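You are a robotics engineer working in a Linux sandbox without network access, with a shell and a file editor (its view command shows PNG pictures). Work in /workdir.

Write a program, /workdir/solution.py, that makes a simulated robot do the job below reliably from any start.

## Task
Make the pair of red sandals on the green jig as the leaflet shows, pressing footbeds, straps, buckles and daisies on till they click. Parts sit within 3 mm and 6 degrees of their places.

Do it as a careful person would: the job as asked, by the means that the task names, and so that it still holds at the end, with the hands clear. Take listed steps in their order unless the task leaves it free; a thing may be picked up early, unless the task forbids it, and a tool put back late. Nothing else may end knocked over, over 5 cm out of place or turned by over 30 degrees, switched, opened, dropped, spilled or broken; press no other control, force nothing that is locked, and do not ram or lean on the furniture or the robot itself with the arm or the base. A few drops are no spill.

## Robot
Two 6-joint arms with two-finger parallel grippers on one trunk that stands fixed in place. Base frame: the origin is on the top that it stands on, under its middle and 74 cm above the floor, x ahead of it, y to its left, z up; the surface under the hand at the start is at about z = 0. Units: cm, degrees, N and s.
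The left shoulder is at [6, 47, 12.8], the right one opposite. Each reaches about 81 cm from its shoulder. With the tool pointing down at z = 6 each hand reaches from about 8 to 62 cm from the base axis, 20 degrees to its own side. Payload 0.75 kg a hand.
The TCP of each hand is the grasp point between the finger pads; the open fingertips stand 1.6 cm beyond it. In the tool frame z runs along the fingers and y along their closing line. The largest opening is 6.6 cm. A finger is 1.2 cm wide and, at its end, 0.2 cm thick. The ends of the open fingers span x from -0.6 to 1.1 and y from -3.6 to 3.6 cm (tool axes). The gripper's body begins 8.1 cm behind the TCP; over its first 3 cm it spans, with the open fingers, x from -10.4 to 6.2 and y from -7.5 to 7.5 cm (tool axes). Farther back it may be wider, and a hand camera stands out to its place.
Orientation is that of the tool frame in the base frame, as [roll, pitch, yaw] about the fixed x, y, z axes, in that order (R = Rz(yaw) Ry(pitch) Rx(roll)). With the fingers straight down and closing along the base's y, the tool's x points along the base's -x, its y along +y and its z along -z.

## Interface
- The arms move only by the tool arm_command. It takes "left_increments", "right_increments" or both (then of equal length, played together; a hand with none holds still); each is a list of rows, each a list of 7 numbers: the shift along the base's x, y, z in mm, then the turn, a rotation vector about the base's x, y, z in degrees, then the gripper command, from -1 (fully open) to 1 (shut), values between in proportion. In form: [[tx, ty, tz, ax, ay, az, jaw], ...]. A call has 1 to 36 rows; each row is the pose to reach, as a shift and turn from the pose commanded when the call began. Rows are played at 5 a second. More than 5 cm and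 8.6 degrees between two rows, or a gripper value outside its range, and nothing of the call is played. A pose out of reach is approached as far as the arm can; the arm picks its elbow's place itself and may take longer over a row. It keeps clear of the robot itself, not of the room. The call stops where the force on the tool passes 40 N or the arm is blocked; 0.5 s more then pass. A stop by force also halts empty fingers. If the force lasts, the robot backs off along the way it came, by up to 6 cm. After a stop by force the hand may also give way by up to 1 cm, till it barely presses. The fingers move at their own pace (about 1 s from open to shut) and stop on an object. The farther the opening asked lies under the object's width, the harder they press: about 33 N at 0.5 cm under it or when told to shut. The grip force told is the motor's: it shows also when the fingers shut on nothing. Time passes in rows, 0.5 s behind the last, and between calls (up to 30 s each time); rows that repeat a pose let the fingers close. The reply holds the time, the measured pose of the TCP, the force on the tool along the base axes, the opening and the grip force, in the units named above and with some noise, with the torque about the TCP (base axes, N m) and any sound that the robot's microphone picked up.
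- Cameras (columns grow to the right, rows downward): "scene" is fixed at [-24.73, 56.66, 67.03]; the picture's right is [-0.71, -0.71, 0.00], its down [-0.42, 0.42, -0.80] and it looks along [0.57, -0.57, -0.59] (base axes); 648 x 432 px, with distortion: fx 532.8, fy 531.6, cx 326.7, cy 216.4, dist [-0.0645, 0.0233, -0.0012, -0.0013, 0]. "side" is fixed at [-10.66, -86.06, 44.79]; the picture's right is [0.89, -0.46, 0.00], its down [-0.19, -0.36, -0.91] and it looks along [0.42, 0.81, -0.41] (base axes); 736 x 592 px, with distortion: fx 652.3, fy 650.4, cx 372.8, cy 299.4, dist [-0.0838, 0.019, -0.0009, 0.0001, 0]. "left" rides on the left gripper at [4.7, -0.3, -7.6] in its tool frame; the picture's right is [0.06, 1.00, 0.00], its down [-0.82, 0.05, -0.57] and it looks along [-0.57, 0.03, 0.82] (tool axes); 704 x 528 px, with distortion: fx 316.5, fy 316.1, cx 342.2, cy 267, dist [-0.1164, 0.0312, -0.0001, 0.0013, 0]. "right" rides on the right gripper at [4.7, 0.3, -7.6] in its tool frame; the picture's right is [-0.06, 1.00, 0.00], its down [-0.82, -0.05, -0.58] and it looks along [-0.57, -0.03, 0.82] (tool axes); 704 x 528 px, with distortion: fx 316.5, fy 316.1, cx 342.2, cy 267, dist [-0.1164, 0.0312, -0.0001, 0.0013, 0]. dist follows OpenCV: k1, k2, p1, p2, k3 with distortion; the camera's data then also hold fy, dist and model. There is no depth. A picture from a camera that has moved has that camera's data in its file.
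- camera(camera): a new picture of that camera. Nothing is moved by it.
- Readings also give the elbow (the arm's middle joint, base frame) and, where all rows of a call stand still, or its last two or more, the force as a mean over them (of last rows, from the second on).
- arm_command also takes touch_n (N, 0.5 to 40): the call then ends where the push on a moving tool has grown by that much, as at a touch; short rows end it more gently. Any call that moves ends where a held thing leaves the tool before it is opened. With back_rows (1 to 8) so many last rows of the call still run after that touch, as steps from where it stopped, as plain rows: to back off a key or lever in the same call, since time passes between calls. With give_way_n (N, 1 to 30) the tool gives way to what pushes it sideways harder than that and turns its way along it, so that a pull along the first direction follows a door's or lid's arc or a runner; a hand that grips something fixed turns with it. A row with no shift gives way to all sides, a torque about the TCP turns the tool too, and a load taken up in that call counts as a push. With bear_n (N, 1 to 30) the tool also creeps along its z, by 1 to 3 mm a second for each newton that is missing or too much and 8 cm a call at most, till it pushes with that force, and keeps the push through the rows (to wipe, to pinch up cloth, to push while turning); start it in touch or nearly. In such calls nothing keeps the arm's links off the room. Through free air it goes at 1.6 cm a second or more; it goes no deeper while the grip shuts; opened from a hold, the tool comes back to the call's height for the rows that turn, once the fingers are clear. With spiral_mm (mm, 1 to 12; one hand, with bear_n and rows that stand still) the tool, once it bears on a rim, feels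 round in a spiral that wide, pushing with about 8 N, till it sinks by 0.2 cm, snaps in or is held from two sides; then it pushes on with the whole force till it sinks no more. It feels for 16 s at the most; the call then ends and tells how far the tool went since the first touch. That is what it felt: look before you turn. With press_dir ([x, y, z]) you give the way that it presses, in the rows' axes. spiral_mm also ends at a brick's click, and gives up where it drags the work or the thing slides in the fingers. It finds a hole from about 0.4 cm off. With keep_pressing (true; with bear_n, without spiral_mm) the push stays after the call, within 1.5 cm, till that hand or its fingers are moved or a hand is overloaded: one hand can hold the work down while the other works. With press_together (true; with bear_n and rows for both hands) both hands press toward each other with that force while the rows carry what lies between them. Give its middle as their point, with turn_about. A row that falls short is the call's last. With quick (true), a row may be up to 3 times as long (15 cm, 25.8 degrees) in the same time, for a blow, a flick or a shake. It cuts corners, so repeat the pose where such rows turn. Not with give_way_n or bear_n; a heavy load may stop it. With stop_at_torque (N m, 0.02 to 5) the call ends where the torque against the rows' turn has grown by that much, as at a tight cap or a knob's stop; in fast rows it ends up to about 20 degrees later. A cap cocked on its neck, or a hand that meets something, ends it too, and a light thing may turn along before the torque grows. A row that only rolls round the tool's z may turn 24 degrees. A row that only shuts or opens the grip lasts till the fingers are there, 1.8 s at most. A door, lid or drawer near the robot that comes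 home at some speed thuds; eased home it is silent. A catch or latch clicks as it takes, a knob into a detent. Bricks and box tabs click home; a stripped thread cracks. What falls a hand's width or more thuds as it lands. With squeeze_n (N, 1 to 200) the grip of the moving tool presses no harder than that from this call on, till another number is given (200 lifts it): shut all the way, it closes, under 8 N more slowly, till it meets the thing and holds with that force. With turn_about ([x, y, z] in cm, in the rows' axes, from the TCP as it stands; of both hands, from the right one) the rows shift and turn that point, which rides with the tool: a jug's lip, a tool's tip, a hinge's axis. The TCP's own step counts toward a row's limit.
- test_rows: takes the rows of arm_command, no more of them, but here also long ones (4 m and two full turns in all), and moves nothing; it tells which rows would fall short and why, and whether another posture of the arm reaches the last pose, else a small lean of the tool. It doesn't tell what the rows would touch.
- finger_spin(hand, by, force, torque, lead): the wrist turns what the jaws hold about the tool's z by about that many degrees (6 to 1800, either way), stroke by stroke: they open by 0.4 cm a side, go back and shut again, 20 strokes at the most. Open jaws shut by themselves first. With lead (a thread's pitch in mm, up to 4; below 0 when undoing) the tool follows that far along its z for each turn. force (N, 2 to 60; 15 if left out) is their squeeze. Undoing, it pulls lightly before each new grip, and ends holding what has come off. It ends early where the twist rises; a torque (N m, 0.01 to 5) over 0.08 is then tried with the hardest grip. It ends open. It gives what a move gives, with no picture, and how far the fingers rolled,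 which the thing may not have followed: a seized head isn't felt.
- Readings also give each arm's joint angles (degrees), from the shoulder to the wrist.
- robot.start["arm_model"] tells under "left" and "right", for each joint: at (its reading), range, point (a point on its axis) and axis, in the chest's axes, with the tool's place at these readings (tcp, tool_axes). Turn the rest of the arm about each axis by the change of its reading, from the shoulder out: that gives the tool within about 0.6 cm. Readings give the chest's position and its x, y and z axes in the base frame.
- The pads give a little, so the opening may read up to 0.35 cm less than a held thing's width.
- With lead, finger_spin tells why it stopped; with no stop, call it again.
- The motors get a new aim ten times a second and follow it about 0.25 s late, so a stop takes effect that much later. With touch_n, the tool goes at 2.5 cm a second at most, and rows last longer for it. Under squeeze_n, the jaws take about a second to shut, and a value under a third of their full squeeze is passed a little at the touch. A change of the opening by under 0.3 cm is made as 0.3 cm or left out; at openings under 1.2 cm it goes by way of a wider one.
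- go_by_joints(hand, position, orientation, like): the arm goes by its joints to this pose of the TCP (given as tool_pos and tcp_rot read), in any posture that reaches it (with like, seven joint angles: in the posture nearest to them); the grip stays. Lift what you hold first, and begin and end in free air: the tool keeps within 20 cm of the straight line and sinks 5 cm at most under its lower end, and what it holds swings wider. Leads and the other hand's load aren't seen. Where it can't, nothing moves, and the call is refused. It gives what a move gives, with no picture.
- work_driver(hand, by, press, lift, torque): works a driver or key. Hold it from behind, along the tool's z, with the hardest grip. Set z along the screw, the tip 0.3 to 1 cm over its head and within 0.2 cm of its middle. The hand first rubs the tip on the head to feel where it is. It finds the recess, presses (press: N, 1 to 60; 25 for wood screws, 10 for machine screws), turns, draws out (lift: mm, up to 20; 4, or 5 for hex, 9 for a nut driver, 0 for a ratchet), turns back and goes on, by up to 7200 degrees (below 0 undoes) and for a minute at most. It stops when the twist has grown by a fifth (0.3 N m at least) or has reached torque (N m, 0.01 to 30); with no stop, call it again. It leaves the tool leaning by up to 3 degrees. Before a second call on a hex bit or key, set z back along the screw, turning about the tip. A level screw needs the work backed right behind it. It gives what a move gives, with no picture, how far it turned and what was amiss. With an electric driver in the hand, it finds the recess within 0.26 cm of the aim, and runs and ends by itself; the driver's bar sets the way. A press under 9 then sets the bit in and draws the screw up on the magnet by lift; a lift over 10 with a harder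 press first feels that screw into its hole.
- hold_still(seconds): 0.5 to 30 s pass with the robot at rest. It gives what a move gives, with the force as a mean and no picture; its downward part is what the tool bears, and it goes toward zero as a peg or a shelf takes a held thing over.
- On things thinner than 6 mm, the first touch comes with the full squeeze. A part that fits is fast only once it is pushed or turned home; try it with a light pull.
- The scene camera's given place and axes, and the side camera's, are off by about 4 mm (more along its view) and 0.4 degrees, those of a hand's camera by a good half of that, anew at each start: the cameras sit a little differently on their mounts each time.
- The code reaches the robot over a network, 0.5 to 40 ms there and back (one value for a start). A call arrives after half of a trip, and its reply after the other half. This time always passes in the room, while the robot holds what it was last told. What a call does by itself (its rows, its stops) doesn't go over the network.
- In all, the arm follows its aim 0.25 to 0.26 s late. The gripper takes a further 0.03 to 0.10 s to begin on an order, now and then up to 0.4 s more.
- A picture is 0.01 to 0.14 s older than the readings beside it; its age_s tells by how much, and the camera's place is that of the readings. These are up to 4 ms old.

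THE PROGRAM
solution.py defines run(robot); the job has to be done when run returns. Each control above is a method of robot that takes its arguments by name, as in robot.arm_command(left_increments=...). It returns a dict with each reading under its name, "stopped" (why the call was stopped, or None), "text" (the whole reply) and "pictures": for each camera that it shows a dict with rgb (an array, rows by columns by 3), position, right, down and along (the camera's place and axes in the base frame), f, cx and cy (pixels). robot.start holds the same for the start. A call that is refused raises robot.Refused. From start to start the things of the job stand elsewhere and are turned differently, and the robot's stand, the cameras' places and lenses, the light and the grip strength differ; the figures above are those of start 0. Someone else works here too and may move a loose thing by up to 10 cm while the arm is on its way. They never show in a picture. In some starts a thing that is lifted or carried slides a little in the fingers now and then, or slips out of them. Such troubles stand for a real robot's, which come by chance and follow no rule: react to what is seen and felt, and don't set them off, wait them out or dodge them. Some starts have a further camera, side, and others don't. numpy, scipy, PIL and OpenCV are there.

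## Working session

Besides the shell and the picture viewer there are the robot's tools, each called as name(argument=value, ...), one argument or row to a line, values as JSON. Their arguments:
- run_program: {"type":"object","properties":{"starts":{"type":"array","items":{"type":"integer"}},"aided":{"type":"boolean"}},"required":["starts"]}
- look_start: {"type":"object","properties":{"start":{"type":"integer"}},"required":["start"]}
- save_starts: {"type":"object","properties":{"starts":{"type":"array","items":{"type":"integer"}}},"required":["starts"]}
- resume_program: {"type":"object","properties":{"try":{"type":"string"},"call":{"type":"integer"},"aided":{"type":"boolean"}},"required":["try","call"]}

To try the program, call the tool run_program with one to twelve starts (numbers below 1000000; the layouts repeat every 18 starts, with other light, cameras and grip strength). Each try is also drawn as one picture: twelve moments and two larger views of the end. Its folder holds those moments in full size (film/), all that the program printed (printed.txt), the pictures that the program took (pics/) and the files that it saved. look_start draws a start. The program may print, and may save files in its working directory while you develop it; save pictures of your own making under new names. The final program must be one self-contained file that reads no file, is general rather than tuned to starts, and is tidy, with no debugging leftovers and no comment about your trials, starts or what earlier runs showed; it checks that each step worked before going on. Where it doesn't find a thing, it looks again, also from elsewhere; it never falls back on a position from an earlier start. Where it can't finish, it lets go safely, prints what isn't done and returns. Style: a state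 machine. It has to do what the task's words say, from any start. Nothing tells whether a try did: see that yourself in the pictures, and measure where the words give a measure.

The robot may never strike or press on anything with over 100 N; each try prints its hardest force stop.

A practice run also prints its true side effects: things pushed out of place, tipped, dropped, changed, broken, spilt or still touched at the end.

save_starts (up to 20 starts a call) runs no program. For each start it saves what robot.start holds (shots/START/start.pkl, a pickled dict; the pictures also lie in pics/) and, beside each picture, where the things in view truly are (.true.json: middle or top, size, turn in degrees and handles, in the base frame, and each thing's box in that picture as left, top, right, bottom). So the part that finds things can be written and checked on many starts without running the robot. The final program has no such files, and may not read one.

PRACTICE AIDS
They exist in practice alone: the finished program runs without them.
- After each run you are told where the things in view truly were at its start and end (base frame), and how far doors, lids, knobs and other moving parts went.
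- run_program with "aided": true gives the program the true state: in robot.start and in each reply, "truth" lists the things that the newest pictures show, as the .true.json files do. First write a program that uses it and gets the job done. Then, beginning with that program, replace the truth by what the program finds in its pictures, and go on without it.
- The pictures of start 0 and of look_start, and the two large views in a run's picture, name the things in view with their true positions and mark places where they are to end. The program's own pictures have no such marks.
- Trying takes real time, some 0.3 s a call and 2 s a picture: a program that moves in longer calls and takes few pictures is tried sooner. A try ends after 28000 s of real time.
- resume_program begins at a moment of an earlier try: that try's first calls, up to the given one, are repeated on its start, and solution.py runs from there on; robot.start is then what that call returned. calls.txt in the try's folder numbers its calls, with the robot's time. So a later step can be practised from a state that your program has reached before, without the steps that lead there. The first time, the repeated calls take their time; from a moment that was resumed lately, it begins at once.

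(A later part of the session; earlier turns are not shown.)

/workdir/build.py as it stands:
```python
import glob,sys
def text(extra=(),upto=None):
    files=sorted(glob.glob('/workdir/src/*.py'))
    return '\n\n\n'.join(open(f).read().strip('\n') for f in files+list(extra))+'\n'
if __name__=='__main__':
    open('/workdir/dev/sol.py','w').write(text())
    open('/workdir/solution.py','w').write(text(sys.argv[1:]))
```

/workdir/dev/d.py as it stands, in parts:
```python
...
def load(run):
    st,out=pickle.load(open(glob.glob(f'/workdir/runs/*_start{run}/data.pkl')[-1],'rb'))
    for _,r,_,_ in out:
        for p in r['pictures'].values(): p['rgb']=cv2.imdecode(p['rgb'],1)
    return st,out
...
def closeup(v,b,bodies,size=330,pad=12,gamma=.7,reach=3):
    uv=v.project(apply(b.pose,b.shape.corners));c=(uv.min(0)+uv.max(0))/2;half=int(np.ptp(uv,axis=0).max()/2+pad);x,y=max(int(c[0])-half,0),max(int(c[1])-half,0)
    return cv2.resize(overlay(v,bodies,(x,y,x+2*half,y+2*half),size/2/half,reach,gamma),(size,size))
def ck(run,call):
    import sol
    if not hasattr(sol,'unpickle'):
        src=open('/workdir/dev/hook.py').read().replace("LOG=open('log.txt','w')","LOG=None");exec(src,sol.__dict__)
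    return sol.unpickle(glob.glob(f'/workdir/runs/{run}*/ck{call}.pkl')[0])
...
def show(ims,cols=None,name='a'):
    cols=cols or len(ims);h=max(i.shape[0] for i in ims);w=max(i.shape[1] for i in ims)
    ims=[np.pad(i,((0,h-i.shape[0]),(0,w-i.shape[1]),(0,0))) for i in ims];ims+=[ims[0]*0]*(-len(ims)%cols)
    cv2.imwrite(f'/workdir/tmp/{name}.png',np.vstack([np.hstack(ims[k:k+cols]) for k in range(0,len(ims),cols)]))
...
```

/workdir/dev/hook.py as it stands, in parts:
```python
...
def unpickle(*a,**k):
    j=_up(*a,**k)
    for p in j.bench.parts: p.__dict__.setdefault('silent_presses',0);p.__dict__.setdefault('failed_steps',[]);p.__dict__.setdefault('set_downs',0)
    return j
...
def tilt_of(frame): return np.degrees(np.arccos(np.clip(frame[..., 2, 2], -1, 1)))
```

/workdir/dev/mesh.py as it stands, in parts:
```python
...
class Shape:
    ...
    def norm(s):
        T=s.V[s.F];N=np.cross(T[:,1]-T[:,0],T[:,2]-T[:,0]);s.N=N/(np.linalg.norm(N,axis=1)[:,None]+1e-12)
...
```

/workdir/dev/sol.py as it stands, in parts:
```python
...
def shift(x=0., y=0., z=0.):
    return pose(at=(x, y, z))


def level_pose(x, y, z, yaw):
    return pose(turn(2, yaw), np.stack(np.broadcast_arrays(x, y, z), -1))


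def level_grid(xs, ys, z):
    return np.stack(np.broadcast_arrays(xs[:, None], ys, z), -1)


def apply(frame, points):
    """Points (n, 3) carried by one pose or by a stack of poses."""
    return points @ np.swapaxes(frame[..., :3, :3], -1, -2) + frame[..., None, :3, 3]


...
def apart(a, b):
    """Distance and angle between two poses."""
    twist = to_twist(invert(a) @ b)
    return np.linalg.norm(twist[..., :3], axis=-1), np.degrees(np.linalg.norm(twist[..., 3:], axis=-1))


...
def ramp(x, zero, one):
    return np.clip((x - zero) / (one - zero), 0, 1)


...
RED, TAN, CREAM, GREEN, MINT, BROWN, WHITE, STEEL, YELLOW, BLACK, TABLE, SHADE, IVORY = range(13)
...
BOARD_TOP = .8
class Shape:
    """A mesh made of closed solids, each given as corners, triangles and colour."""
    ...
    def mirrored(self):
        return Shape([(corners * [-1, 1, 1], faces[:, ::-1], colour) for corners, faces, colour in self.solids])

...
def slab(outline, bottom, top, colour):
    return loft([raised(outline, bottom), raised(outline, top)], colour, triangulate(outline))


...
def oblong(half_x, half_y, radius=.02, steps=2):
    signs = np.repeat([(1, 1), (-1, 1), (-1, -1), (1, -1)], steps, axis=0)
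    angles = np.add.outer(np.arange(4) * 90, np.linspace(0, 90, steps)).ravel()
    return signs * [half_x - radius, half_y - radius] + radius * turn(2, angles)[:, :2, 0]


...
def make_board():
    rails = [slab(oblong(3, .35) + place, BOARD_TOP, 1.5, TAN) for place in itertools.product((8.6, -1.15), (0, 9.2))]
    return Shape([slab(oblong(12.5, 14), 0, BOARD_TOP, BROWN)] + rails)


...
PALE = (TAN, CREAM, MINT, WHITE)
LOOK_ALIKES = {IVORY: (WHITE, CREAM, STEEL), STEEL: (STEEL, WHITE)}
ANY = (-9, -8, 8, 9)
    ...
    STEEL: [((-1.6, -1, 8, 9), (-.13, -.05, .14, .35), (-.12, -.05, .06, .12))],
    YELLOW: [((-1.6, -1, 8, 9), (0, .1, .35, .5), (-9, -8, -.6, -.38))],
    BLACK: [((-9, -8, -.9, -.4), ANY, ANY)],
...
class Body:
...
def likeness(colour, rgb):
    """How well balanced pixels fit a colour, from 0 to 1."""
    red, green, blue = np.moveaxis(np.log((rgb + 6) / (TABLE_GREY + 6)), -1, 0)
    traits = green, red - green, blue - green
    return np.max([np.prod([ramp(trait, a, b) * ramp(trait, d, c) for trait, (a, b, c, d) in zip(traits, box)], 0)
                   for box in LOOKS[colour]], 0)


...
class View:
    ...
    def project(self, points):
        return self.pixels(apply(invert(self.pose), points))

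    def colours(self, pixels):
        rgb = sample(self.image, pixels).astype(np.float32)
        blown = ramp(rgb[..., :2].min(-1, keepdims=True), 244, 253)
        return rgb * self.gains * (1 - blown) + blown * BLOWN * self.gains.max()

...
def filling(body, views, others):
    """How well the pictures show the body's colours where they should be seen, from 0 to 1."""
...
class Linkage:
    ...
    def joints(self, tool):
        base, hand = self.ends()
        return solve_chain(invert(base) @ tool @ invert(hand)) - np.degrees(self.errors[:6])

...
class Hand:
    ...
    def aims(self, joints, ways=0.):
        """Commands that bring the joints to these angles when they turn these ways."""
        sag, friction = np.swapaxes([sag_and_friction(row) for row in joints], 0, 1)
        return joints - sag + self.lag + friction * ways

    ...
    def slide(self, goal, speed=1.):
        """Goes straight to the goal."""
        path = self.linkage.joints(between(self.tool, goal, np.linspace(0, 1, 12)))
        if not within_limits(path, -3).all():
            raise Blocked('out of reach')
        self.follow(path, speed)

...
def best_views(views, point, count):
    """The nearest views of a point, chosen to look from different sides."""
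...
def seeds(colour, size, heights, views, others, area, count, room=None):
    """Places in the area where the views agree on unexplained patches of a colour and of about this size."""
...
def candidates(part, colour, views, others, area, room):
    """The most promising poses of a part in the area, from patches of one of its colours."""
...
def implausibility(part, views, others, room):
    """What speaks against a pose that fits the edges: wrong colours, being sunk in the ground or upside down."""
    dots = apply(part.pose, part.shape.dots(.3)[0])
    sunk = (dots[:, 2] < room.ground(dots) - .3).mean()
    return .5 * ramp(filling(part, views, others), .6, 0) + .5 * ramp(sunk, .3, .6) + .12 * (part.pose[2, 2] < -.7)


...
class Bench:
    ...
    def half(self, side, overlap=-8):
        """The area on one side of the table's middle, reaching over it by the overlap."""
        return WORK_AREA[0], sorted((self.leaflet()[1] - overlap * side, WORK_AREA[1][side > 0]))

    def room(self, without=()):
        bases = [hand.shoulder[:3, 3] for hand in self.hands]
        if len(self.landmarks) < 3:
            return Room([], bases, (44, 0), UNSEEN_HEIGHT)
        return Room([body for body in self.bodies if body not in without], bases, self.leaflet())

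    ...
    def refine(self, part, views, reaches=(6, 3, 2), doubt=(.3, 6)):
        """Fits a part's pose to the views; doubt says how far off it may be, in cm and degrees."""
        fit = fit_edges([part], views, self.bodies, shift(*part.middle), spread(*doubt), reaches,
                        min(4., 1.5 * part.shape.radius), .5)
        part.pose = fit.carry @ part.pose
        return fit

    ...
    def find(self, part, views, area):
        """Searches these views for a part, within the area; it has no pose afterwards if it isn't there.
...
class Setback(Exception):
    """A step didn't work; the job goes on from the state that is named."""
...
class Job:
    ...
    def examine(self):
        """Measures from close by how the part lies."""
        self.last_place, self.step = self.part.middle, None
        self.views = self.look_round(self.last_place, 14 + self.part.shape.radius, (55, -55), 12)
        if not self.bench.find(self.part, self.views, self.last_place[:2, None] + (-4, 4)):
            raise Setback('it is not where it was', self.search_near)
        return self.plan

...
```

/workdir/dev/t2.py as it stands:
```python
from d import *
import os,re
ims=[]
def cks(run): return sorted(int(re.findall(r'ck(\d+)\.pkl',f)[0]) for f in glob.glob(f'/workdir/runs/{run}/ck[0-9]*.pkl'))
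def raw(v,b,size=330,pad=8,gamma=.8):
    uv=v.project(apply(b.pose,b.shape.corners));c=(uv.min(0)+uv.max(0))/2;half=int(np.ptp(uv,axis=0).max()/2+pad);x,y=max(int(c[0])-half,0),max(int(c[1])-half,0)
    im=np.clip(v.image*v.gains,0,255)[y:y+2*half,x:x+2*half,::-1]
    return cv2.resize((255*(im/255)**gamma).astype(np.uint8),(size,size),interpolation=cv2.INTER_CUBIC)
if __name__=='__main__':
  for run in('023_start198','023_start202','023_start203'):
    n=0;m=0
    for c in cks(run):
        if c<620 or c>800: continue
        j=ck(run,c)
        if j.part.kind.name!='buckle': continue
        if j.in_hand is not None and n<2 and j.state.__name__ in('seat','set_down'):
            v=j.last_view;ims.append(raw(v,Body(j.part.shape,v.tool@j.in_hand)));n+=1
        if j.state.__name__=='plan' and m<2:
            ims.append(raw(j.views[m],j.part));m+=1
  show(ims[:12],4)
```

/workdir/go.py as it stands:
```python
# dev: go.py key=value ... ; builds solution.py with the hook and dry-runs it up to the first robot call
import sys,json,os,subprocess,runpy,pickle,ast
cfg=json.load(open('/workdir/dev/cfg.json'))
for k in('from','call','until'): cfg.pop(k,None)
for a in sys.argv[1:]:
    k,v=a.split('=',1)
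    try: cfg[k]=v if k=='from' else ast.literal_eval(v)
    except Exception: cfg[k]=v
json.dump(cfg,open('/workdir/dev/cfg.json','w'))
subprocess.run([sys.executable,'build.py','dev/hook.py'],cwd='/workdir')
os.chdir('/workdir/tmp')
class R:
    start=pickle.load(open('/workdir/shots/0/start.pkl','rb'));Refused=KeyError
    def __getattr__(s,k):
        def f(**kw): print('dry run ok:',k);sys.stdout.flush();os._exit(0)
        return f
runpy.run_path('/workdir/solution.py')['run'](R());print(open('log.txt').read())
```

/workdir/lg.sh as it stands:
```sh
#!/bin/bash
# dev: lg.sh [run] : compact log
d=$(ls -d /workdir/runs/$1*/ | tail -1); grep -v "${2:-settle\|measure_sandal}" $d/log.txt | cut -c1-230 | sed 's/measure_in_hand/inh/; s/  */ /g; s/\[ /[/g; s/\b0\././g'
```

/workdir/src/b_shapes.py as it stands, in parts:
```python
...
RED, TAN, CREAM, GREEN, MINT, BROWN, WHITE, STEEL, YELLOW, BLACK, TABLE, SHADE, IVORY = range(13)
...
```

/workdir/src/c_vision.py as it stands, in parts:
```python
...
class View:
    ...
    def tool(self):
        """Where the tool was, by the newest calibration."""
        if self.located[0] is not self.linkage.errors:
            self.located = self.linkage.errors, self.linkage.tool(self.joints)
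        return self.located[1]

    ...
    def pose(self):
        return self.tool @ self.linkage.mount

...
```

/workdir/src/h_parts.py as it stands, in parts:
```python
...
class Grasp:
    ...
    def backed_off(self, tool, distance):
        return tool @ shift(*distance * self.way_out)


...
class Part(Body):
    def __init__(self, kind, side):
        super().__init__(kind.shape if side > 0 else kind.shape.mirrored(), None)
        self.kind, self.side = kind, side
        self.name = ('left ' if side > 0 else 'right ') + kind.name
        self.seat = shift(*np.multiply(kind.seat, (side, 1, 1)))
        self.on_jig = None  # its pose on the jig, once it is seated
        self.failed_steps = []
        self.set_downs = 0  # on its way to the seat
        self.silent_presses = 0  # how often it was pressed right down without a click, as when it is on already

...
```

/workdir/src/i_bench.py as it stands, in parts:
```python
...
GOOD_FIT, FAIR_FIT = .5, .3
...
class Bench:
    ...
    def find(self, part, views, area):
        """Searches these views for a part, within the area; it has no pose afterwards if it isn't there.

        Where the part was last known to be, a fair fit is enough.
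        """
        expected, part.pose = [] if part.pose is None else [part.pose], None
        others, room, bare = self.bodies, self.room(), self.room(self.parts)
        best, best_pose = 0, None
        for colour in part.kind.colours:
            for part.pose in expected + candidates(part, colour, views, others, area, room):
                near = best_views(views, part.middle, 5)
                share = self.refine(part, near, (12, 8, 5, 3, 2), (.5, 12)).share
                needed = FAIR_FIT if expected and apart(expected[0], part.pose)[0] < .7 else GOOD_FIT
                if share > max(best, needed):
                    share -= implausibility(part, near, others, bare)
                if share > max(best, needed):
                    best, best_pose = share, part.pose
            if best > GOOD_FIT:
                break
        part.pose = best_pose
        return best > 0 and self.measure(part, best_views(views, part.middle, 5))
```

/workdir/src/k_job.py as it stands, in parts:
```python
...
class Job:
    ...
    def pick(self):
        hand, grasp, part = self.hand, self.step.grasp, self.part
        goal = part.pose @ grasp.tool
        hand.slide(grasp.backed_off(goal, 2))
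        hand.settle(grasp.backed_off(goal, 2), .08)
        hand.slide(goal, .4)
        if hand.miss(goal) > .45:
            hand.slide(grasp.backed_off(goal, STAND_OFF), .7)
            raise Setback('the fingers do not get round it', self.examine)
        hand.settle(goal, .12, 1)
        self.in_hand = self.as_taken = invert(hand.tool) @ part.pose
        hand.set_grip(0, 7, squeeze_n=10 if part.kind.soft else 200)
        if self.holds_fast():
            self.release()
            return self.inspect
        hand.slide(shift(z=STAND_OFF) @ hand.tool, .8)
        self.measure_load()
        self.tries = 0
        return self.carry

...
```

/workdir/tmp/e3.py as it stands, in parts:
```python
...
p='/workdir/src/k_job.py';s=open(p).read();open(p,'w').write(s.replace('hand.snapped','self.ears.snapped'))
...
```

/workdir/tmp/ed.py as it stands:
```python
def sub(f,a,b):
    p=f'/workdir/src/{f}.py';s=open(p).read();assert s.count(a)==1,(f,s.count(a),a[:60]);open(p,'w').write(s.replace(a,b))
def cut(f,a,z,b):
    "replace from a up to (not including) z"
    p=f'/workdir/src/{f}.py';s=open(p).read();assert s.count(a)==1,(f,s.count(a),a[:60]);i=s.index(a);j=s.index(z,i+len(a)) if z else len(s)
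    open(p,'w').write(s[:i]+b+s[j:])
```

```bash
cd /workdir && grep -h -B3 -A3 "out of reach" runs/039_start282/log.txt | cut -c1-250; cat src/d_kinematics.py | sed -n 1,90p
```

```text
[538] examine right toe strap
   examine 0.76 f0.87 true [6.8, -32.2, 0.8] y-124.0 t90 me [  6.22 -32.28   0.82] y-123 t90
   choose_step right w6.4 tilt 45>45 [ 13. -19.   0.]
!! [557] pick right toe strap: Blocked out of reach
[559] examine right toe strap
   examine 0.75 f0.87 true [6.8, -32.2, 0.8] y-124.0 t90 me [  6.23 -32.29   0.79] y-123 t90
   choose_step right w6.4 tilt 45>45 [ 29.  -33.    0.8]
# ---------------------------------------------------------------- kinematics

UPPER_ARM, FOREARM, WRIST_TO_TCP = np.array([5.955, 0, 30]), 30., 20.
JOINT_LOW = np.array([-170, -95, 27, -150, 14, -171])
JOINT_HIGH = np.array([170, 67, 165, 150, 123, 171])
STIFFNESS = np.radians([43, 265, 227, 10, 37, 10.4]) * 100  # N cm per degree


def chain(joints):
    """Tool pose from the shoulder, with a point on each joint's axis and that axis."""
    joints = np.asarray(joints, float)
    rotation, place = np.eye(3), np.zeros(joints.shape[:-1] + (3,))
    links = {1: UPPER_ARM, 2: np.array([0, 0, FOREARM]), 5: np.array([0, 0, WRIST_TO_TCP])}
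    points, axes = [], []
    for k, axis in enumerate((2, 1, 1, 2, 1, 2)):
        rotation = rotation @ turn(axis, joints[..., k])
        points.append(place)
        axes.append(rotation[..., axis])
        if k in links:
            place = place + rotation @ links[k]
    return pose(rotation, place), np.stack(points, -2), np.stack(axes, -2)


def solve_chain(tool):
    """Elbow-up joint angles for tool poses given from the shoulder; NaN out of reach."""
    wrist = tool[..., :3, 3] - WRIST_TO_TCP * tool[..., :3, 2]
    upper, crook = np.linalg.norm(UPPER_ARM), np.arctan2(UPPER_ARM[0], UPPER_ARM[2])
    cosine = ((wrist ** 2).sum(-1) - upper ** 2 - FOREARM ** 2) / (2 * upper * FOREARM)
    bend = np.arccos(np.where(np.abs(cosine) <= 1, cosine, np.nan))
    waist = np.arctan2(wrist[..., 1], wrist[..., 0])
    lean = (np.arctan2(np.hypot(wrist[..., 0], wrist[..., 1]), wrist[..., 2])
            - np.arctan2(FOREARM * np.sin(bend), upper + FOREARM * np.cos(bend)))
    forearm = turn(2, np.degrees(waist)) @ turn(1, np.degrees(lean + bend))
    rest = np.swapaxes(forearm, -1, -2) @ tool[..., :3, :3]
    return np.degrees(np.stack([
        waist, lean - crook, bend + crook, np.arctan2(rest[..., 1, 2], rest[..., 0, 2]),
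        np.arccos(np.clip(rest[..., 2, 2], -1, 1)), np.arctan2(rest[..., 2, 1], -rest[..., 2, 0])], -1))


def within_limits(joints, margin=0.):
    return ((joints > JOINT_LOW + margin) & (joints < JOINT_HIGH - margin)).all(-1)


def sag_and_friction(joints):
    """How far each joint hangs under its aim, and half the width of its dead band."""
    tool, points, axes = chain(joints)
    levers = np.stack([points[2] - points[1], points[3] - points[2], 20 * tool[:3, 2], 20 * tool[:3, 0]])
    moments = axes @ np.cross(levers, [0, 0, -1 / 30]).T
    weights = np.array([[0, 0, 0, 0], [.7, .6, 0, 0], [0, .44, .23, -.16],
                        [0, 0, .8, 0], [0, 0, .3, 0], [0, 0, 0, 0]])
    sag = (moments * weights).sum(1)
    return sag, np.array([.145, .152 + .649 * abs(sag[1]), .39, .2, .23, .16])


class Linkage:
    """Maps an arm's joint readings to the true poses of its camera and fingers."""

    PRIOR = np.r_[np.radians([1.5, 1.5, 1.5, 3, 3, 3]), spread(.8, 1.), spread(.12, .25)]

    def __init__(self, shoulder, mount):
        self.shoulder, self.mount = shoulder, mount
        self.errors = np.zeros(18)  # joint offsets, twist of the base, twist of the hand

    def ends(self):
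        """What comes before the first joint and after the last one."""
        return (self.shoulder @ from_twist(self.errors[6:12]),
                self.mount @ from_twist(self.errors[12:]) @ invert(self.mount))

    def tool(self, joints):
        base, hand = self.ends()
        return base @ chain(joints + np.degrees(self.errors[:6]))[0] @ hand

    def camera(self, joints):
        return self.tool(joints) @ self.mount

    def joints(self, tool):
        base, hand = self.ends()
        return solve_chain(invert(base) @ tool @ invert(hand)) - np.degrees(self.errors[:6])

    def slopes(self, joints):
        """Twist of the camera, in its own axes, for each of the errors: (n, 6, 18)."""
        base, _ = self.ends()
        _, points, axes = chain(joints + np.degrees(self.errors[:6]))
        camera = self.camera(joints)
        count = len(camera)
        points = np.concatenate([apply(base, points), np.tile(base[:3, 3], (count, 6, 1))], 1)
        axes = np.concatenate([axes @ base[:3, :3].T, np.tile(np.eye(6, 3, -3), (count, 1, 1))], 1)
        shifts = np.cross(axes, camera[:, None, :3, 3] - points)
        shifts[:, 6:9] = np.eye(3)
        rows = np.concatenate([shifts @ camera[:, :3, :3], axes @ camera[:, :3, :3]], 2)
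```

```bash
cd /workdir/tmp && cat > e51.py <<'E'
from ed import *
sub('i_bench',"Where the part was last known to be, a fair fit is enough.","A fair fit is enough where a good one has shown the part before.")
sub('i_bench',"FAIR_FIT if expected and apart(expected[0], part.pose)[0] < .7 else GOOD_FIT","FAIR_FIT if part.well_seen and apart(expected[0], part.pose)[0] < .7 else GOOD_FIT")
sub('i_bench',"""        part.pose = best_pose
""","""        part.pose, part.well_seen = best_pose, best > GOOD_FIT
""")
sub('h_parts',"""        self.failed_steps = []
""","""        self.well_seen = False  # it was found by a good fit, and has not been touched since
        self.failed_steps = []
""")
sub('k_job',"""        goal = part.pose @ grasp.tool
        hand.slide(grasp.backed_off(goal, 2))""","""        goal, part.well_seen = part.pose @ grasp.tool, False
        hand.slide(grasp.backed_off(goal, 2))""")
E
python e51.py && cd .. && sed -i "s/p.__dict__.setdefault('set_downs',0)/p.__dict__.setdefault('set_downs',0);p.__dict__.setdefault('well_seen',False)/" dev/hook.py && python build.py && grep -n "\.pose = None\|pose, .* = .*None" src/k_job.py src/i_bench.py; cat > dev/t33.py <<'E'
from t2 import *
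j=ck('039_start282','fail557');h=j.hand
print(h.joints,h.posture,np.degrees(h.linkage.errors[:6]))
g=j.part.pose@j.step.grasp.tool
for T in (j.step.grasp.backed_off(g,4.5),j.step.grasp.backed_off(g,2),g,shift(z=4.5)@g): q=h.linkage.joints(T);print(q,h.aims([q])[0],T[:3,3])
print(j.in_hand is not None,h.tool[:3,3])
E
cd dev && python t33.py; sed -n 545,559p ../runs/039_start282/calls.txt; python -c "
import pickle;s=pickle.load(open('/workdir/shots/0/start.pkl','rb'));print(s['arm_model']['right']['range'],s['arm_model']['right']['at'])"
```

```text
src/k_job.py:172:        self.part.pose, self.in_hand = hand.tool @ self.in_hand, None
src/k_job.py:429:            self.part.pose, self.in_hand = hand.tool @ self.in_hand, None
[117.55   7.36 141.29 -20.89  72.02 166.89] [117.5, 7.3, 0.0, 141.3, -20.9, 71.9, 166.9] [ 0.01 -0.31 -0.13 -0.57  1.74 -2.29]
[121.3    8.69 133.18 -17.6   79.17 166.69] [121.48   8.29 132.89 -17.72  79.42 166.79] [  2.62 -29.97   4.04]
[119.19   7.88 137.83 -19.3   75.14 166.76] [119.38   7.52 137.56 -19.42  75.38 166.85] [  4.52 -31.2    2.98]
[117.28   7.49 141.39 -20.95  71.8  166.91] [117.46   7.17 141.14 -21.06  72.04 167.  ] [  6.04 -32.18   2.13]
[117.34  -1.18 139.32 -20.12  81.84 163.  ] [117.53  -1.49 139.   -20.26  82.08 163.1 ] [  6.04 -32.18   6.63]
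False [  5.94 -32.16   2.21]
545 843.1 s arm_command
546 843.2 s camera
547 846.0 s test_rows
548 846.1 s test_rows
549 846.1 s test_rows
550 849.1 s arm_command
551 849.1 s camera
552 851.1 s arm_command
553 852.2 s arm_command
554 853.3 s arm_command
555 854.4 s arm_command
556 856.8 s arm_command
557 857.5 s arm_command
558 859.7 s arm_command
559 860.4 s go_by_joints
[[-175.0, 175.0], [-104.0, 70.0], [0.0, 0.0], [2.0, 178.0], [-175.0, 175.0], [-105.0, 126.0], [-175.0, 175.0]] [49.9, 4.21, 0.0, 81.18, 0.08, 95.45, 49.54]
```

```bash
cd /workdir/tmp && cat > e52.py <<'E'
from ed import *
sub('i_bench',"""                needed = FAIR_FIT if part.well_seen and apart(expected[0], part.pose)[0] < .7 else GOOD_FIT
""","""                in_place = any(apart(known, part.pose)[0] < .7 for known in expected)
                needed = FAIR_FIT if part.well_seen and in_place else GOOD_FIT
""")
E
python e52.py && cd .. && python go.py from=039_start9012 call=733
```

```text
dry run ok: test_rows
```

resume_program(
  try="039_start9012",
  call=733,
  aided=true,
)

```text
start 9012: the program ran to its end; ended at 1520 s after 203 calls; force stops 0; side effects: none; picture: runs/040_start9012/film.png
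truly, at the start (base frame, cm): sandal jig middle [31.8, -6.1, 1.3], turned 173.0 degrees; left child outsole middle [40.2, 14.0, 2.3], turned -90.0 degrees; right child outsole middle [40.2, -24.0, 2.3], turned -90.0 degrees; left child footbed middle [40.2, 23.7, 2.4], turned -90.0 degrees; heel strap middle [26.7, 9.6, 2.9], turned -109.0 degrees; left instep strap middle [26.5, 22.5, 3.4], turned -90.0 degrees; buckle middle [22.5, 34.9, 1.2], turned 104.0 degrees; left toe strap middle [28.0, 31.9, 1.6], turned -33.0 degrees; daisy button middle [22.5, 25.8, 1.3], turned -47.0 degrees; right child footbed middle [40.2, -33.7, 2.4], turned -90.0 degrees; heel strap middle [26.2, -24.0, 3.1], turned -90.0 degrees; right instep strap middle [26.5, -32.5, 3.4], turned -90.0 degrees; buckle middle [41.0, -42.2, 1.2], turned -46.0 degrees; right toe strap middle [6.8, -32.2, 0.8], turned -124.0 degrees; daisy button middle [22.4, -45.7, 0.9], turned -65.0 degrees; left sandal board middle [36.0, 22.5, 0.8], turned -90.0 degrees
truly, at the end (base frame, cm): sandal jig middle [31.8, -6.1, 1.3], turned 173.0 degrees; left child outsole middle [37.2, -6.9, 2.6], turned 173.0 degrees; right child outsole middle [26.3, -5.8, 2.6], turned 173.0 degrees; left child footbed middle [37.2, -6.9, 3.7], turned 173.0 degrees; heel strap middle [38.0, -0.9, 5.7], turned 172.0 degrees; left instep strap middle [37.3, -6.5, 6.1], turned 172.0 degrees; buckle middle [37.6, -6.5, 8.7], turned 171.0 degrees; left toe strap middle [36.7, -10.5, 5.6], turned 172.0 degrees; daisy button middle [37.0, -10.5, 7.7], turned 82.0 degrees; right child footbed middle [26.3, -5.8, 3.7], turned 173.0 degrees; heel strap middle [27.0, 0.2, 5.7], turned 173.0 degrees; right instep strap middle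 [26.3, -5.3, 6.1], turned 173.0 degrees; buckle middle [26.0, -5.3, 8.7], turned -6.0 degrees; right toe strap middle [25.9, -9.4, 5.5], turned 174.0 degrees; daisy button middle [22.4, -45.7, 0.9], turned -64.0 degrees; right sandal board middle [36.0, -32.5, 0.8], turned -90.0 degrees
right daisy: it is not where it was
right daisy: it is not where it was
right daisy: no way to take it
right daisy: no way to take it
right daisy: no way to take it
right daisy: it is not where it was
right daisy: no way to take it
right daisy: it is not where it was
right daisy: no way to take it
right daisy: no way to take it
right daisy: it is not where it was
Not done: right daisy
```

```bash
cd /workdir && ls runs | tail -2; ./lg.sh $(ls runs | tail -1) | cut -c1-170
```

```text
039_start9012
040_start9012
[733] examine left daisy
 examine .83 f0.72 true [22.4, 26.2, 1.3] y-47.0 t0 me [22.03 26.07 1.22] y-47 t0
 choose_step left w1.9 tilt 0>0 [14. . .]
 measure_load .77 [.07 .02 -.13 .57 .68 -.05] o1.8
 measure_load .68 [.05 .02 -.07 .64 .74 -.57] o1.8
[762] examine left daisy
 examine .82 f0.76 true [14.4, .0, .5] y40.0 t0 me [13.99 -.2 .42] y-51 t0
 choose_step right w1.9 tilt 15>15 True
 measure_load .83 [-.04 . -.06 .27 .63 -.73] o1.84
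 measure_load .85 [-.03 . -.07 .15 .53 -.87] o1.84
 measure_load .77 [-.05 -. -.01 .06 .47 -.67] o1.84
 push [.02 .01 .29] 4:7/-.05 [.01 -.02] SNAP
 inspect .94 [.04 .01 -.04 -1.33 -.9 -.45] sandal [.05 -.1 -.81] true [37.0, -10.5, 7.7] y82.0 t0 me [36.52 -10.8 7.76] y-8 t0
[808] examine right daisy
!! [814] examine right daisy: Setback it is not where it was
[826] examine right daisy
!! [832] examine right daisy: Setback it is not where it was
[844] examine right daisy
 examine .47 f0.73 true [22.4, -45.7, .9] y-64.0 t37 me [22.52 -34.89 1.35] y90 t90
 choose_step False
 choose_step False
 choose_step False
!! [851] make_room right daisy: Setback no way to take it
[851] examine right daisy
 examine .66 f0.84 true [22.4, -45.7, .9] y-64.0 t37 me [22.35 -34.76 1.46] y91 t90
 choose_step False
 choose_step False
 choose_step False
!! [857] make_room right daisy: Setback no way to take it
[857] examine right daisy
 examine .75 f0.90 true [22.4, -45.7, .9] y-64.0 t37 me [22.48 -34.85 .26] y88 t90
 choose_step False
 choose_step False
 choose_step False
!! [865] make_room right daisy: Setback no way to take it
[865] examine right daisy
!! [872] examine right daisy: Setback it is not where it was
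[885] examine right daisy
 examine .51 f0.77 true [22.4, -45.7, .9] y-64.0 t37 me [22.33 -34.75 1.56] y89 t90
 choose_step False
 choose_step False
 choose_step False
!! [891] make_room right daisy: Setback no way to take it
[891] examine right daisy
!! [899] examine right daisy: Setback it is not where it was
[911] examine right daisy
 examine .43 f0.73 true [22.4, -45.7, .9] y-64.0 t37 me [22.53 -34.92 1.34] y88 t90
 choose_step False
 choose_step False
 choose_step False
!! [918] make_room right daisy: Setback no way to take it
[918] examine right daisy
 examine .67 f0.85 true [22.4, -45.7, .9] y-64.0 t37 me [22.34 -34.77 1.49] y91 t90
 choose_step False
 choose_step False
 choose_step False
!! [924] make_room right daisy: Setback no way to take it
[924] examine right daisy
!! [932] examine right daisy: Setback it is not where it was
end 936 1520.0 cpu 132 MB 231 missing ['right daisy']
```

```bash
cd /workdir && cat > dev/t34.py <<'E'
from t2 import *
import sol
j=ck('039_start9012','survey');p=j.bench.parts[-1];print(p.middle,tilt_of(p.pose))
views=j.sweeps['right'];true=Body(p.shape,level_pose(21.9,-45.9,.4,0))
ims=[raw(v,true,260,14) for v in best_views(views,true.middle,5)]+[raw(v,p,260,14) for v in best_views(views,p.middle,5)]
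k=ck('040_start9012','857');ims+=[closeup(v,k.part,k.bench.bodies,260,20) for v in k.views]
show(ims,5)
p.pose=None;others,room,bare=j.bench.bodies,j.bench.room(),j.bench.room(j.bench.parts)
for colour in p.kind.colours:
    print(colour,seeds(colour,p.shape.radius,np.arange(.6,3*p.shape.radius,.7),views,others,j.bench.half(-1),8,room))
    for p.pose in candidates(p,colour,views,others,j.bench.half(-1),room):
        near=best_views(views,p.middle,5);g=p.middle;t=tilt_of(p.pose);f=j.bench.refine(p,near,(12,8,5,3,2),(.5,12))
        print('  ',g,round(t),'->',p.middle,round(tilt_of(p.pose)),round(f.share,2),f.count,round(filling(p,near,others),2),round(implausibility(p,near,others,bare),2))
E
cd dev && python t34.py
```

```text
[ 22.33 -28.82   0.17] 90.00227652237236
8 []
12 [array([ 22.4, -28.7]), array([ 22.4, -36.5]), array([ 51.8, -14. ]), array([ 49.1, -41.6]), array([ 22.4, -35.3]), array([ 22.4, -29.9]), array([ 22.4, -34.1]), array([ 22.4, -31.1])]
   [ 51.32 -12.8    2.62] 90 -> [ 51.62 -13.01   1.35] 67 0.43 171 0.83 0.5
   [ 22.52 -34.7    1.82] 90 -> [ 22.41 -34.82   0.41] 99 0.63 120 0.95 0.42
   [ 22.52 -34.7    1.82] 90 -> [ 22.42 -34.81   0.52] 99 0.6 128 0.92 0.3
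   [ 22.52 -35.3    1.82] 90 -> [ 22.5  -35.52   0.49] 88 0.49 112 0.9 0.31
   [ 22.52 -29.3    1.82] 90 -> [ 22.53 -29.08   0.69] 86 0.62 139 0.89 0.14
   [ 50.6  -12.8    3.55] 0 -> [ 50.56 -12.99   3.13] 2 0.16 279 0.0 0.5
   [ 22.4  -34.7    1.82] 90 -> [ 22.29 -34.79   0.58] 83 0.58 135 0.91 0.23
   [ 22.4  -29.18   1.82] 90 -> [ 22.36 -29.08   0.73] 88 0.61 159 0.89 0.09
   [ 22.16 -34.34   1.85] 60 -> [ 22.55 -34.37   0.95] 82 0.45 189 0.84 0.0
   [ 22.4  -35.3    1.82] 90 -> [ 22.36 -35.58   0.59] 91 0.53 111 0.88 0.22
   [ 22.4  -29.18   1.82] 90 -> [ 22.38 -29.07   0.67] 92 0.63 135 0.89 0.15
   [ 49.58 -40.4    1.85] 60 -> [ 49.7  -40.23   1.58] 69 0.24 162 0.55 0.04
   [ 50.6  -12.8    3.55] 0 -> [ 50.74 -12.97   3.1 ] 5 0.17 266 0.0 0.5
   [ 22.4  -35.18   1.82] 90 -> [ 22.32 -35.14   0.71] 82 0.53 148 0.89 0.1
```

View /workdir/tmp/a.png

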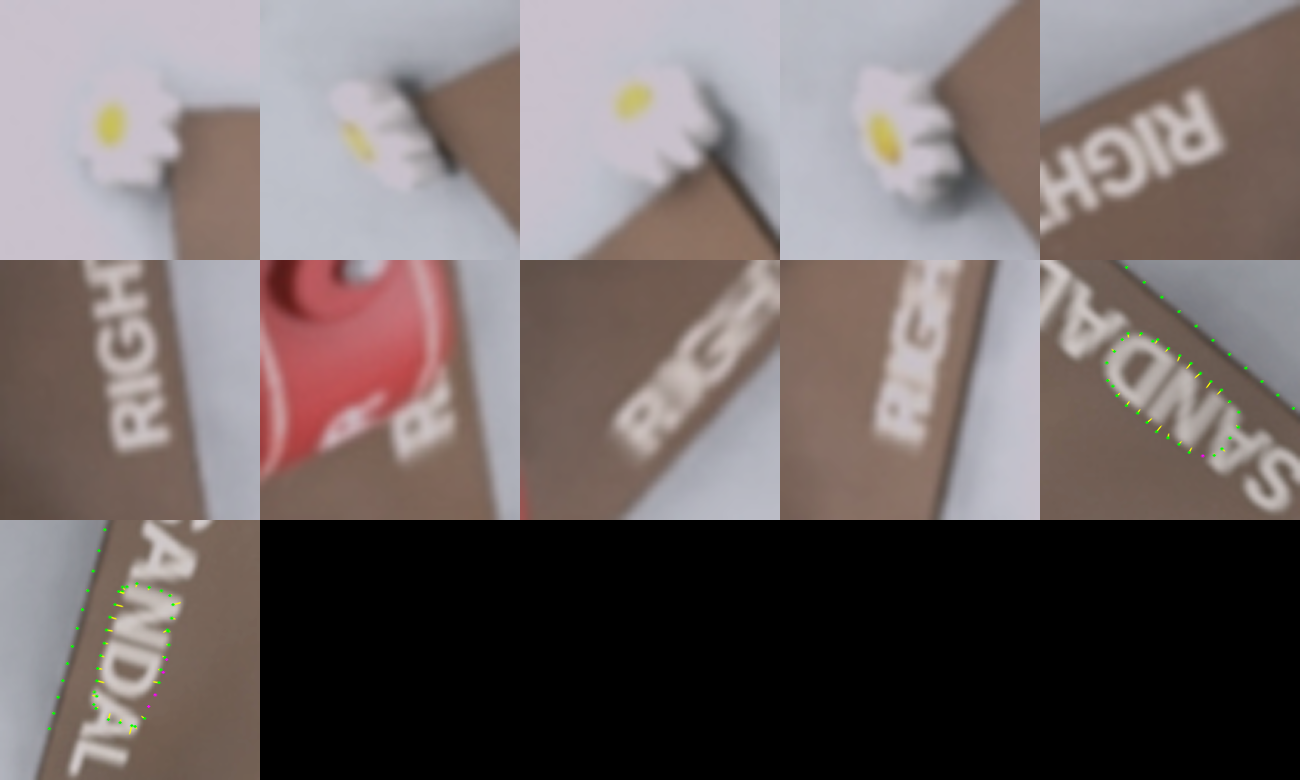

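```bash
cd /workdir && grep -n "def make_board" -A12 src/b_shapes.py; grep -n "^def block\|^def slab\|^def oblong\|^def prism" -A6 src/*.py | head -40; grep -n "SHADE" src/*.py | cut -c1-170; cat > dev/t35.py <<'E'
from t2 import *
import sol
j=ck('039_start9012','survey');p=j.bench.parts[-1]
views=j.sweeps['right'];m=np.array([21.8,-46.1,1.2])
for v in best_views(views,m,5):
    u=v.project(m[None])[0].round().astype(int);w=v.image[u[1]-14:u[1]+15,u[0]-14:u[0]+15].reshape(-1,3).astype(int)
    k=np.argsort(w[:,2]-w[:,1])[:12];print(w[k].mean(0),likeness(YELLOW,w[k]*v.gains).mean(),v.gains)
# blue of blown pixels elsewhere
for run in('039_start9012','039_start282','037_start264','037_start250','037_start259'):
    j=ck(run,'survey');b=np.concatenate([v.image[(v.image[...,:2].min(-1)>248)][:,2] for vs in j.sweeps.values() for v in vs]);print(run,len(b),np.histogram(b,[0,100,140,160,180,200,220,240,256])[0])
ims=[]
for side in(1,-1):
    B=j.bench.boards[side];g=level_grid(np.arange(-14,14,.05),np.arange(-16,-10,.05),.8)
    G=apply(B.pose,g.reshape(-1,3)).reshape(g.shape)
    for v in best_views(j.sweeps['left' if side>0 else 'right'],G[280,60],2):
        im=np.clip(v.colours(v.project(G)),0,255).astype(np.uint8).transpose(1,0,2)[:,:,::-1].copy();im[::20,::20]=(0,255,0);im[:,280]=(255,0,0);ims.append(cv2.resize(im,None,fx=2,fy=2))
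show(ims,1)
E
cd dev && python t35.py
```

```text
123:def make_board():
124-    rails = [slab(oblong(3, .35) + place, BOARD_TOP, 1.5, TAN) for place in itertools.product((8.6, -1.15), (0, 9.2))]
125-    return Shape([slab(oblong(12.5, 14), 0, BOARD_TOP, BROWN)] + rails)
126-
127-
128-def make_outsole():
129-    """Its wall lies in shade, so what shows is the rim of its top."""
130-    pegs = [spindle(peg, [(.36, .97), (.36, 1.4), (.28, 1.5)], CREAM) for peg in PEGS]
131-    return Shape([slab(sole_outline(.09), 0, .95, SHADE), slab(sole_outline(.09), .95, .99, CREAM)] + pegs)
132-
133-
134-def make_footbed():
135-    """Its upper layer has notches for the straps."""
src/b_shapes.py:85:def slab(outline, bottom, top, colour):
src/b_shapes.py-86-    return loft([raised(outline, bottom), raised(outline, top)], colour, triangulate(outline))
src/b_shapes.py-87-
src/b_shapes.py-88-
src/b_shapes.py-89-def spindle(centre, profile, colour, sides=12):
src/b_shapes.py-90-    circle = turn(2, np.arange(sides) * 360 / sides)[:, :2, 0]
src/b_shapes.py-91-    return loft([raised(centre + radius * circle, z) for radius, z in profile], colour)
--
src/b_shapes.py:94:def oblong(half_x, half_y, radius=.02, steps=2):
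src/b_shapes.py-95-    signs = np.repeat([(1, 1), (-1, 1), (-1, -1), (1, -1)], steps, axis=0)
src/b_shapes.py-96-    angles = np.add.outer(np.arange(4) * 90, np.linspace(0, 90, steps)).ravel()
src/b_shapes.py-97-    return signs * [half_x - radius, half_y - radius] + radius * turn(2, angles)[:, :2, 0]
src/b_shapes.py-98-
src/b_shapes.py-99-
src/b_shapes.py-100-def outward(path):
src/b_shapes.py:4:RED, TAN, CREAM, GREEN, MINT, BROWN, WHITE, STEEL, YELLOW, BLACK, TABLE, SHADE, IVORY = range(13)
src/b_shapes.py:131:    return Shape([slab(sole_outline(.09), 0, .95, SHADE), slab(sole_outline(.09), .95, .99, CREAM)] + pegs)
src/b_shapes.py:150:    return Shape([slab(sole_outline(-.07), 0, .85, SHADE), slab(notched, .85, 1.71, SHADE),
src/c_vision.py:22:    SHADE: [(ANY, ANY, ANY)],
src/c_vision.py:180:        keep &= (colours != SHADE) & ((colours != STEEL) | (behind == RED))
[251.92 251.08 108.75] 0.5216063538745858 [0.74 0.71 0.76]
[251.17 248.92 163.33] 0.002121585772257631 [0.74 0.71 0.76]
[251.58 251.5  127.83] 0.4219015461276802 [0.74 0.71 0.76]
[252.08 239.83 100.5 ] 0.8967303028879678 [0.74 0.71 0.76]
039_start9012 556553 [     3     31     18     34     48    350  32586 523483]
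039_start282 84328 [    0     9    11     6    10    29 22556 61707]
037_start264 45893 [    0     0     0     0     3    92 23893 21905]
037_start250 112 [ 0  0  0  0  0  0 53 59]
037_start259 238 [  0   0   0   0   0   1  58 179]
```

View /workdir/tmp/a.png

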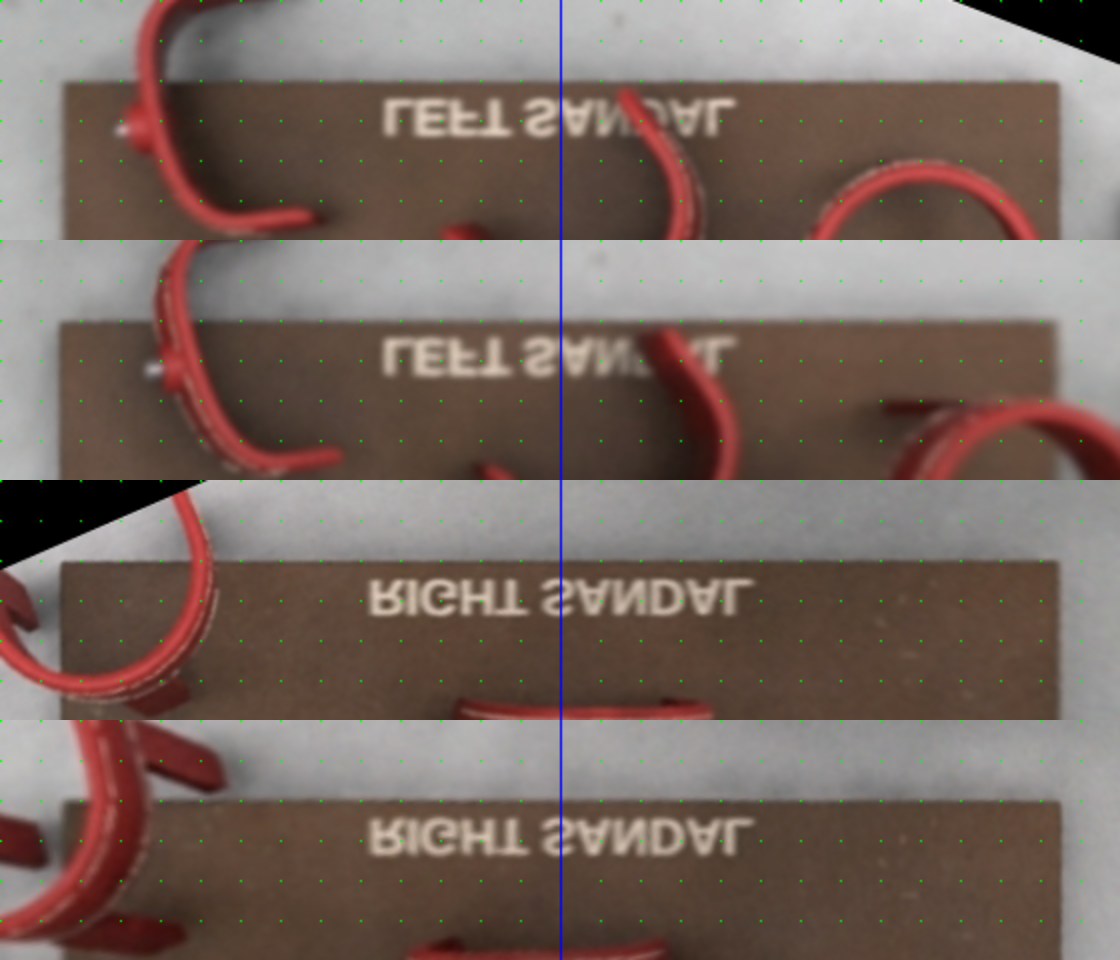

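```bash
cd /workdir/tmp && cat > e53.py <<'E'
from ed import *
sub('b_shapes',"""    return Shape([slab(oblong(12.5, 14), 0, BOARD_TOP, BROWN)] + rails)""","""    lettering = slab(oblong(4.9, .5) + (0, -13.08), BOARD_TOP, BOARD_TOP + .01, SHADE)
    return Shape([slab(oblong(12.5, 14), 0, BOARD_TOP, BROWN), lettering] + rails)""")
sub('c_vision',"{IVORY: (WHITE, CREAM, STEEL), STEEL: (STEEL, WHITE)}","{IVORY: (WHITE, CREAM, STEEL, SHADE), STEEL: (STEEL, WHITE, SHADE)}")
sub('c_vision',"""    YELLOW: [((-1.6, -1, 8, 9), (0, .1, .35, .5), (-9, -8, -.6, -.38))],""","""    YELLOW: [((-1.6, -1, 8, 9), (0, .1, .35, .5), (-9, -8, -.6, -.38)),
             ((-.4, -.2, 8, 9), (-.12, -.05, .08, .14), (-9, -8, -.36, -.26))],""")
sub('c_vision',"""    SHADE: [(ANY, ANY, ANY)],""","""    SHADE: [(ANY, ANY, ANY)],  # any colour, and no outline""")
sub('c_vision',"blown = ramp(rgb[..., :2].min(-1, keepdims=True), 244, 253)","blown = ramp(rgb[..., :2].min(-1, keepdims=True), 244, 253) * ramp(rgb[..., 2:], 185, 205)")
sub('k_job',"""            raise Setback('it is not where it was', self.search_near)""","""            again = self.setbacks[self.part] % 3 == 2
            raise Setback('it is not where it was', self.search if again else self.search_near)""")
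E
python e53.py; cd .. && python build.py && cat > dev/t36.py <<'E'
from t2 import *
import sol,sys
fs=sorted(glob.glob('/workdir/runs/0*/cksurvey.pkl'));fs=[f for f in fs if int(f.split('/')[3][:3])>=25]
for f in fs[int(sys.argv[1])::2]:
    run=f.split('/')[3]
    try: j=ck(run,'survey');T=[t for t in j.truths.values() if 'centre' in t]
    except Exception as e: print(run,'skip',e);continue
    b=j.bench;b.boards[1].shape=make_board();b.boards[-1].shape=make_board().mirrored()
    old=[p.pose for p in b.parts];bad=[];low=[]
    for p in b.parts: p.pose=None
    for p in b.parts:
        r=b.find(p,j.sweeps['left' if p.side>0 else 'right'],b.half(p.side))
    for p,o in zip(b.parts,old):
        C=[t for t in T if p.kind.name in t['name']]
        def err(P):
            if P is None: return 'none'
            t=min(C,key=lambda t:np.linalg.norm(Body(p.shape,P).middle-t['centre']));d=np.linalg.norm(Body(p.shape,P).middle-t['centre']);a=abs(tilt_of(P)-t['tilt'])
            return f'{d:.1f}/{a:.0f}' if d>1.1 or a>20 else ''
        if err(o) or err(p.pose): bad.append((p.name,'old',err(o),'new',err(p.pose)))
    print(run,bad,flush=True)
E
cd dev && (OMP_NUM_THREADS=1 OPENBLAS_NUM_THREADS=1 python t36.py 0 > ../tmp/s0.txt & OMP_NUM_THREADS=1 OPENBLAS_NUM_THREADS=1 python t36.py 1 > ../tmp/s1.txt; wait); cat ../tmp/s0.txt ../tmp/s1.txt | grep -v '\[\]'; cat ../tmp/s[01].txt | wc -l
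```

```text
Still running in the background as job /tmp/bash_jobs.1000/e32d2d68bc2a (pid 12482).
```

```bash
cd /workdir; cat tmp/s0.txt tmp/s1.txt | grep -v '\[\]' | cut -c1-220; cat tmp/s[01].txt | wc -l; ls runs/0*/cksurvey.pkl | wc -l
```

```text
025_start204 [('left outsole', 'old', 'none', 'new', ''), ('left footbed', 'old', 'none', 'new', '')]
025_start206 [('left daisy', 'old', 'none', 'new', '')]
025_start205 [('right daisy', 'old', 'none', 'new', '')]
027_start213 [('left daisy', 'old', 'none', 'new', '')]
029_start217 [('left outsole', 'old', '1.2/0', 'new', '1.2/0'), ('left footbed', 'old', '1.3/0', 'new', '1.3/0'), ('left heel strap', 'old', '1.2/0', 'new', '1.2/0'), ('left instep strap', 'old', '1.3/0', 'new', '1.3/0')
032_start219 [('right toe strap', 'old', '1.1/0', 'new', '1.1/0'), ('right buckle', 'old', '1.1/0', 'new', '1.1/0')]
037_start246 [('left daisy', 'old', 'none', 'new', '')]
41
45
```

```bash
cd /workdir; sleep 60; cat tmp/s0.txt tmp/s1.txt | grep '039_' | cut -c1-220; cat >> dev/hook.py <<'E'
_up3=unpickle
def unpickle(*a,**k):
    j=_up3(*a,**k);j.bench.boards[1].shape=make_board();j.bench.boards[-1].shape=make_board().mirrored();return j
E
python go.py from=039_start9012 call=733
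```

```text
dry run ok: test_rows
```

resume_program(
  try="039_start9012",
  call=733,
  aided=true,
)

```text
start 9012: the program ran to its end; ended at 1379 s after 185 calls; force stops 0; side effects: none; picture: runs/041_start9012/film.png
truly, at the start (base frame, cm): sandal jig middle [31.8, -6.1, 1.3], turned 173.0 degrees; left child outsole middle [40.2, 14.0, 2.3], turned -90.0 degrees; right child outsole middle [40.2, -24.0, 2.3], turned -90.0 degrees; left child footbed middle [40.2, 23.7, 2.4], turned -90.0 degrees; heel strap middle [26.7, 9.6, 2.9], turned -109.0 degrees; left instep strap middle [26.5, 22.5, 3.4], turned -90.0 degrees; buckle middle [22.5, 34.9, 1.2], turned 104.0 degrees; left toe strap middle [28.0, 31.9, 1.6], turned -33.0 degrees; daisy button middle [22.5, 25.8, 1.3], turned -47.0 degrees; right child footbed middle [40.2, -33.7, 2.4], turned -90.0 degrees; heel strap middle [26.2, -24.0, 3.1], turned -90.0 degrees; right instep strap middle [26.5, -32.5, 3.4], turned -90.0 degrees; buckle middle [41.0, -42.2, 1.2], turned -46.0 degrees; right toe strap middle [6.8, -32.2, 0.8], turned -124.0 degrees; daisy button middle [22.4, -45.7, 0.9], turned -65.0 degrees; left sandal board middle [36.0, 22.5, 0.8], turned -90.0 degrees
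truly, at the end (base frame, cm): sandal jig middle [31.8, -6.1, 1.3], turned 173.0 degrees; left child outsole middle [37.2, -6.9, 2.6], turned 172.0 degrees; right child outsole middle [26.3, -5.9, 2.6], turned 174.0 degrees; left child footbed middle [37.2, -6.9, 3.7], turned 173.0 degrees; heel strap middle [38.0, -0.9, 5.7], turned 172.0 degrees; left instep strap middle [37.4, -6.4, 6.1], turned 172.0 degrees; buckle middle [37.6, -6.5, 8.7], turned 171.0 degrees; left toe strap middle [36.7, -10.5, 5.6], turned 172.0 degrees; daisy button middle [37.0, -10.5, 7.7], turned -54.0 degrees; right child footbed middle [26.3, -5.9, 3.7], turned 174.0 degrees; heel strap middle [26.9, 0.2, 5.7], turned 174.0 degrees; right instep strap middle [26.3, -5.4, 6.1], turned 174.0 degrees; buckle middle [26.0, -5.3, 8.7], turned -5.0 degrees; right toe strap middle [26.0, -9.4, 5.5], turned 174.0 degrees; daisy button middle [25.7, -9.4, 7.7], turned -141.0 degrees; right sandal board middle [36.0, -32.5, 0.8], turned -90.0 degrees
right daisy: it is not where it was
right daisy: it is not where it was
Both sandals are made.
```

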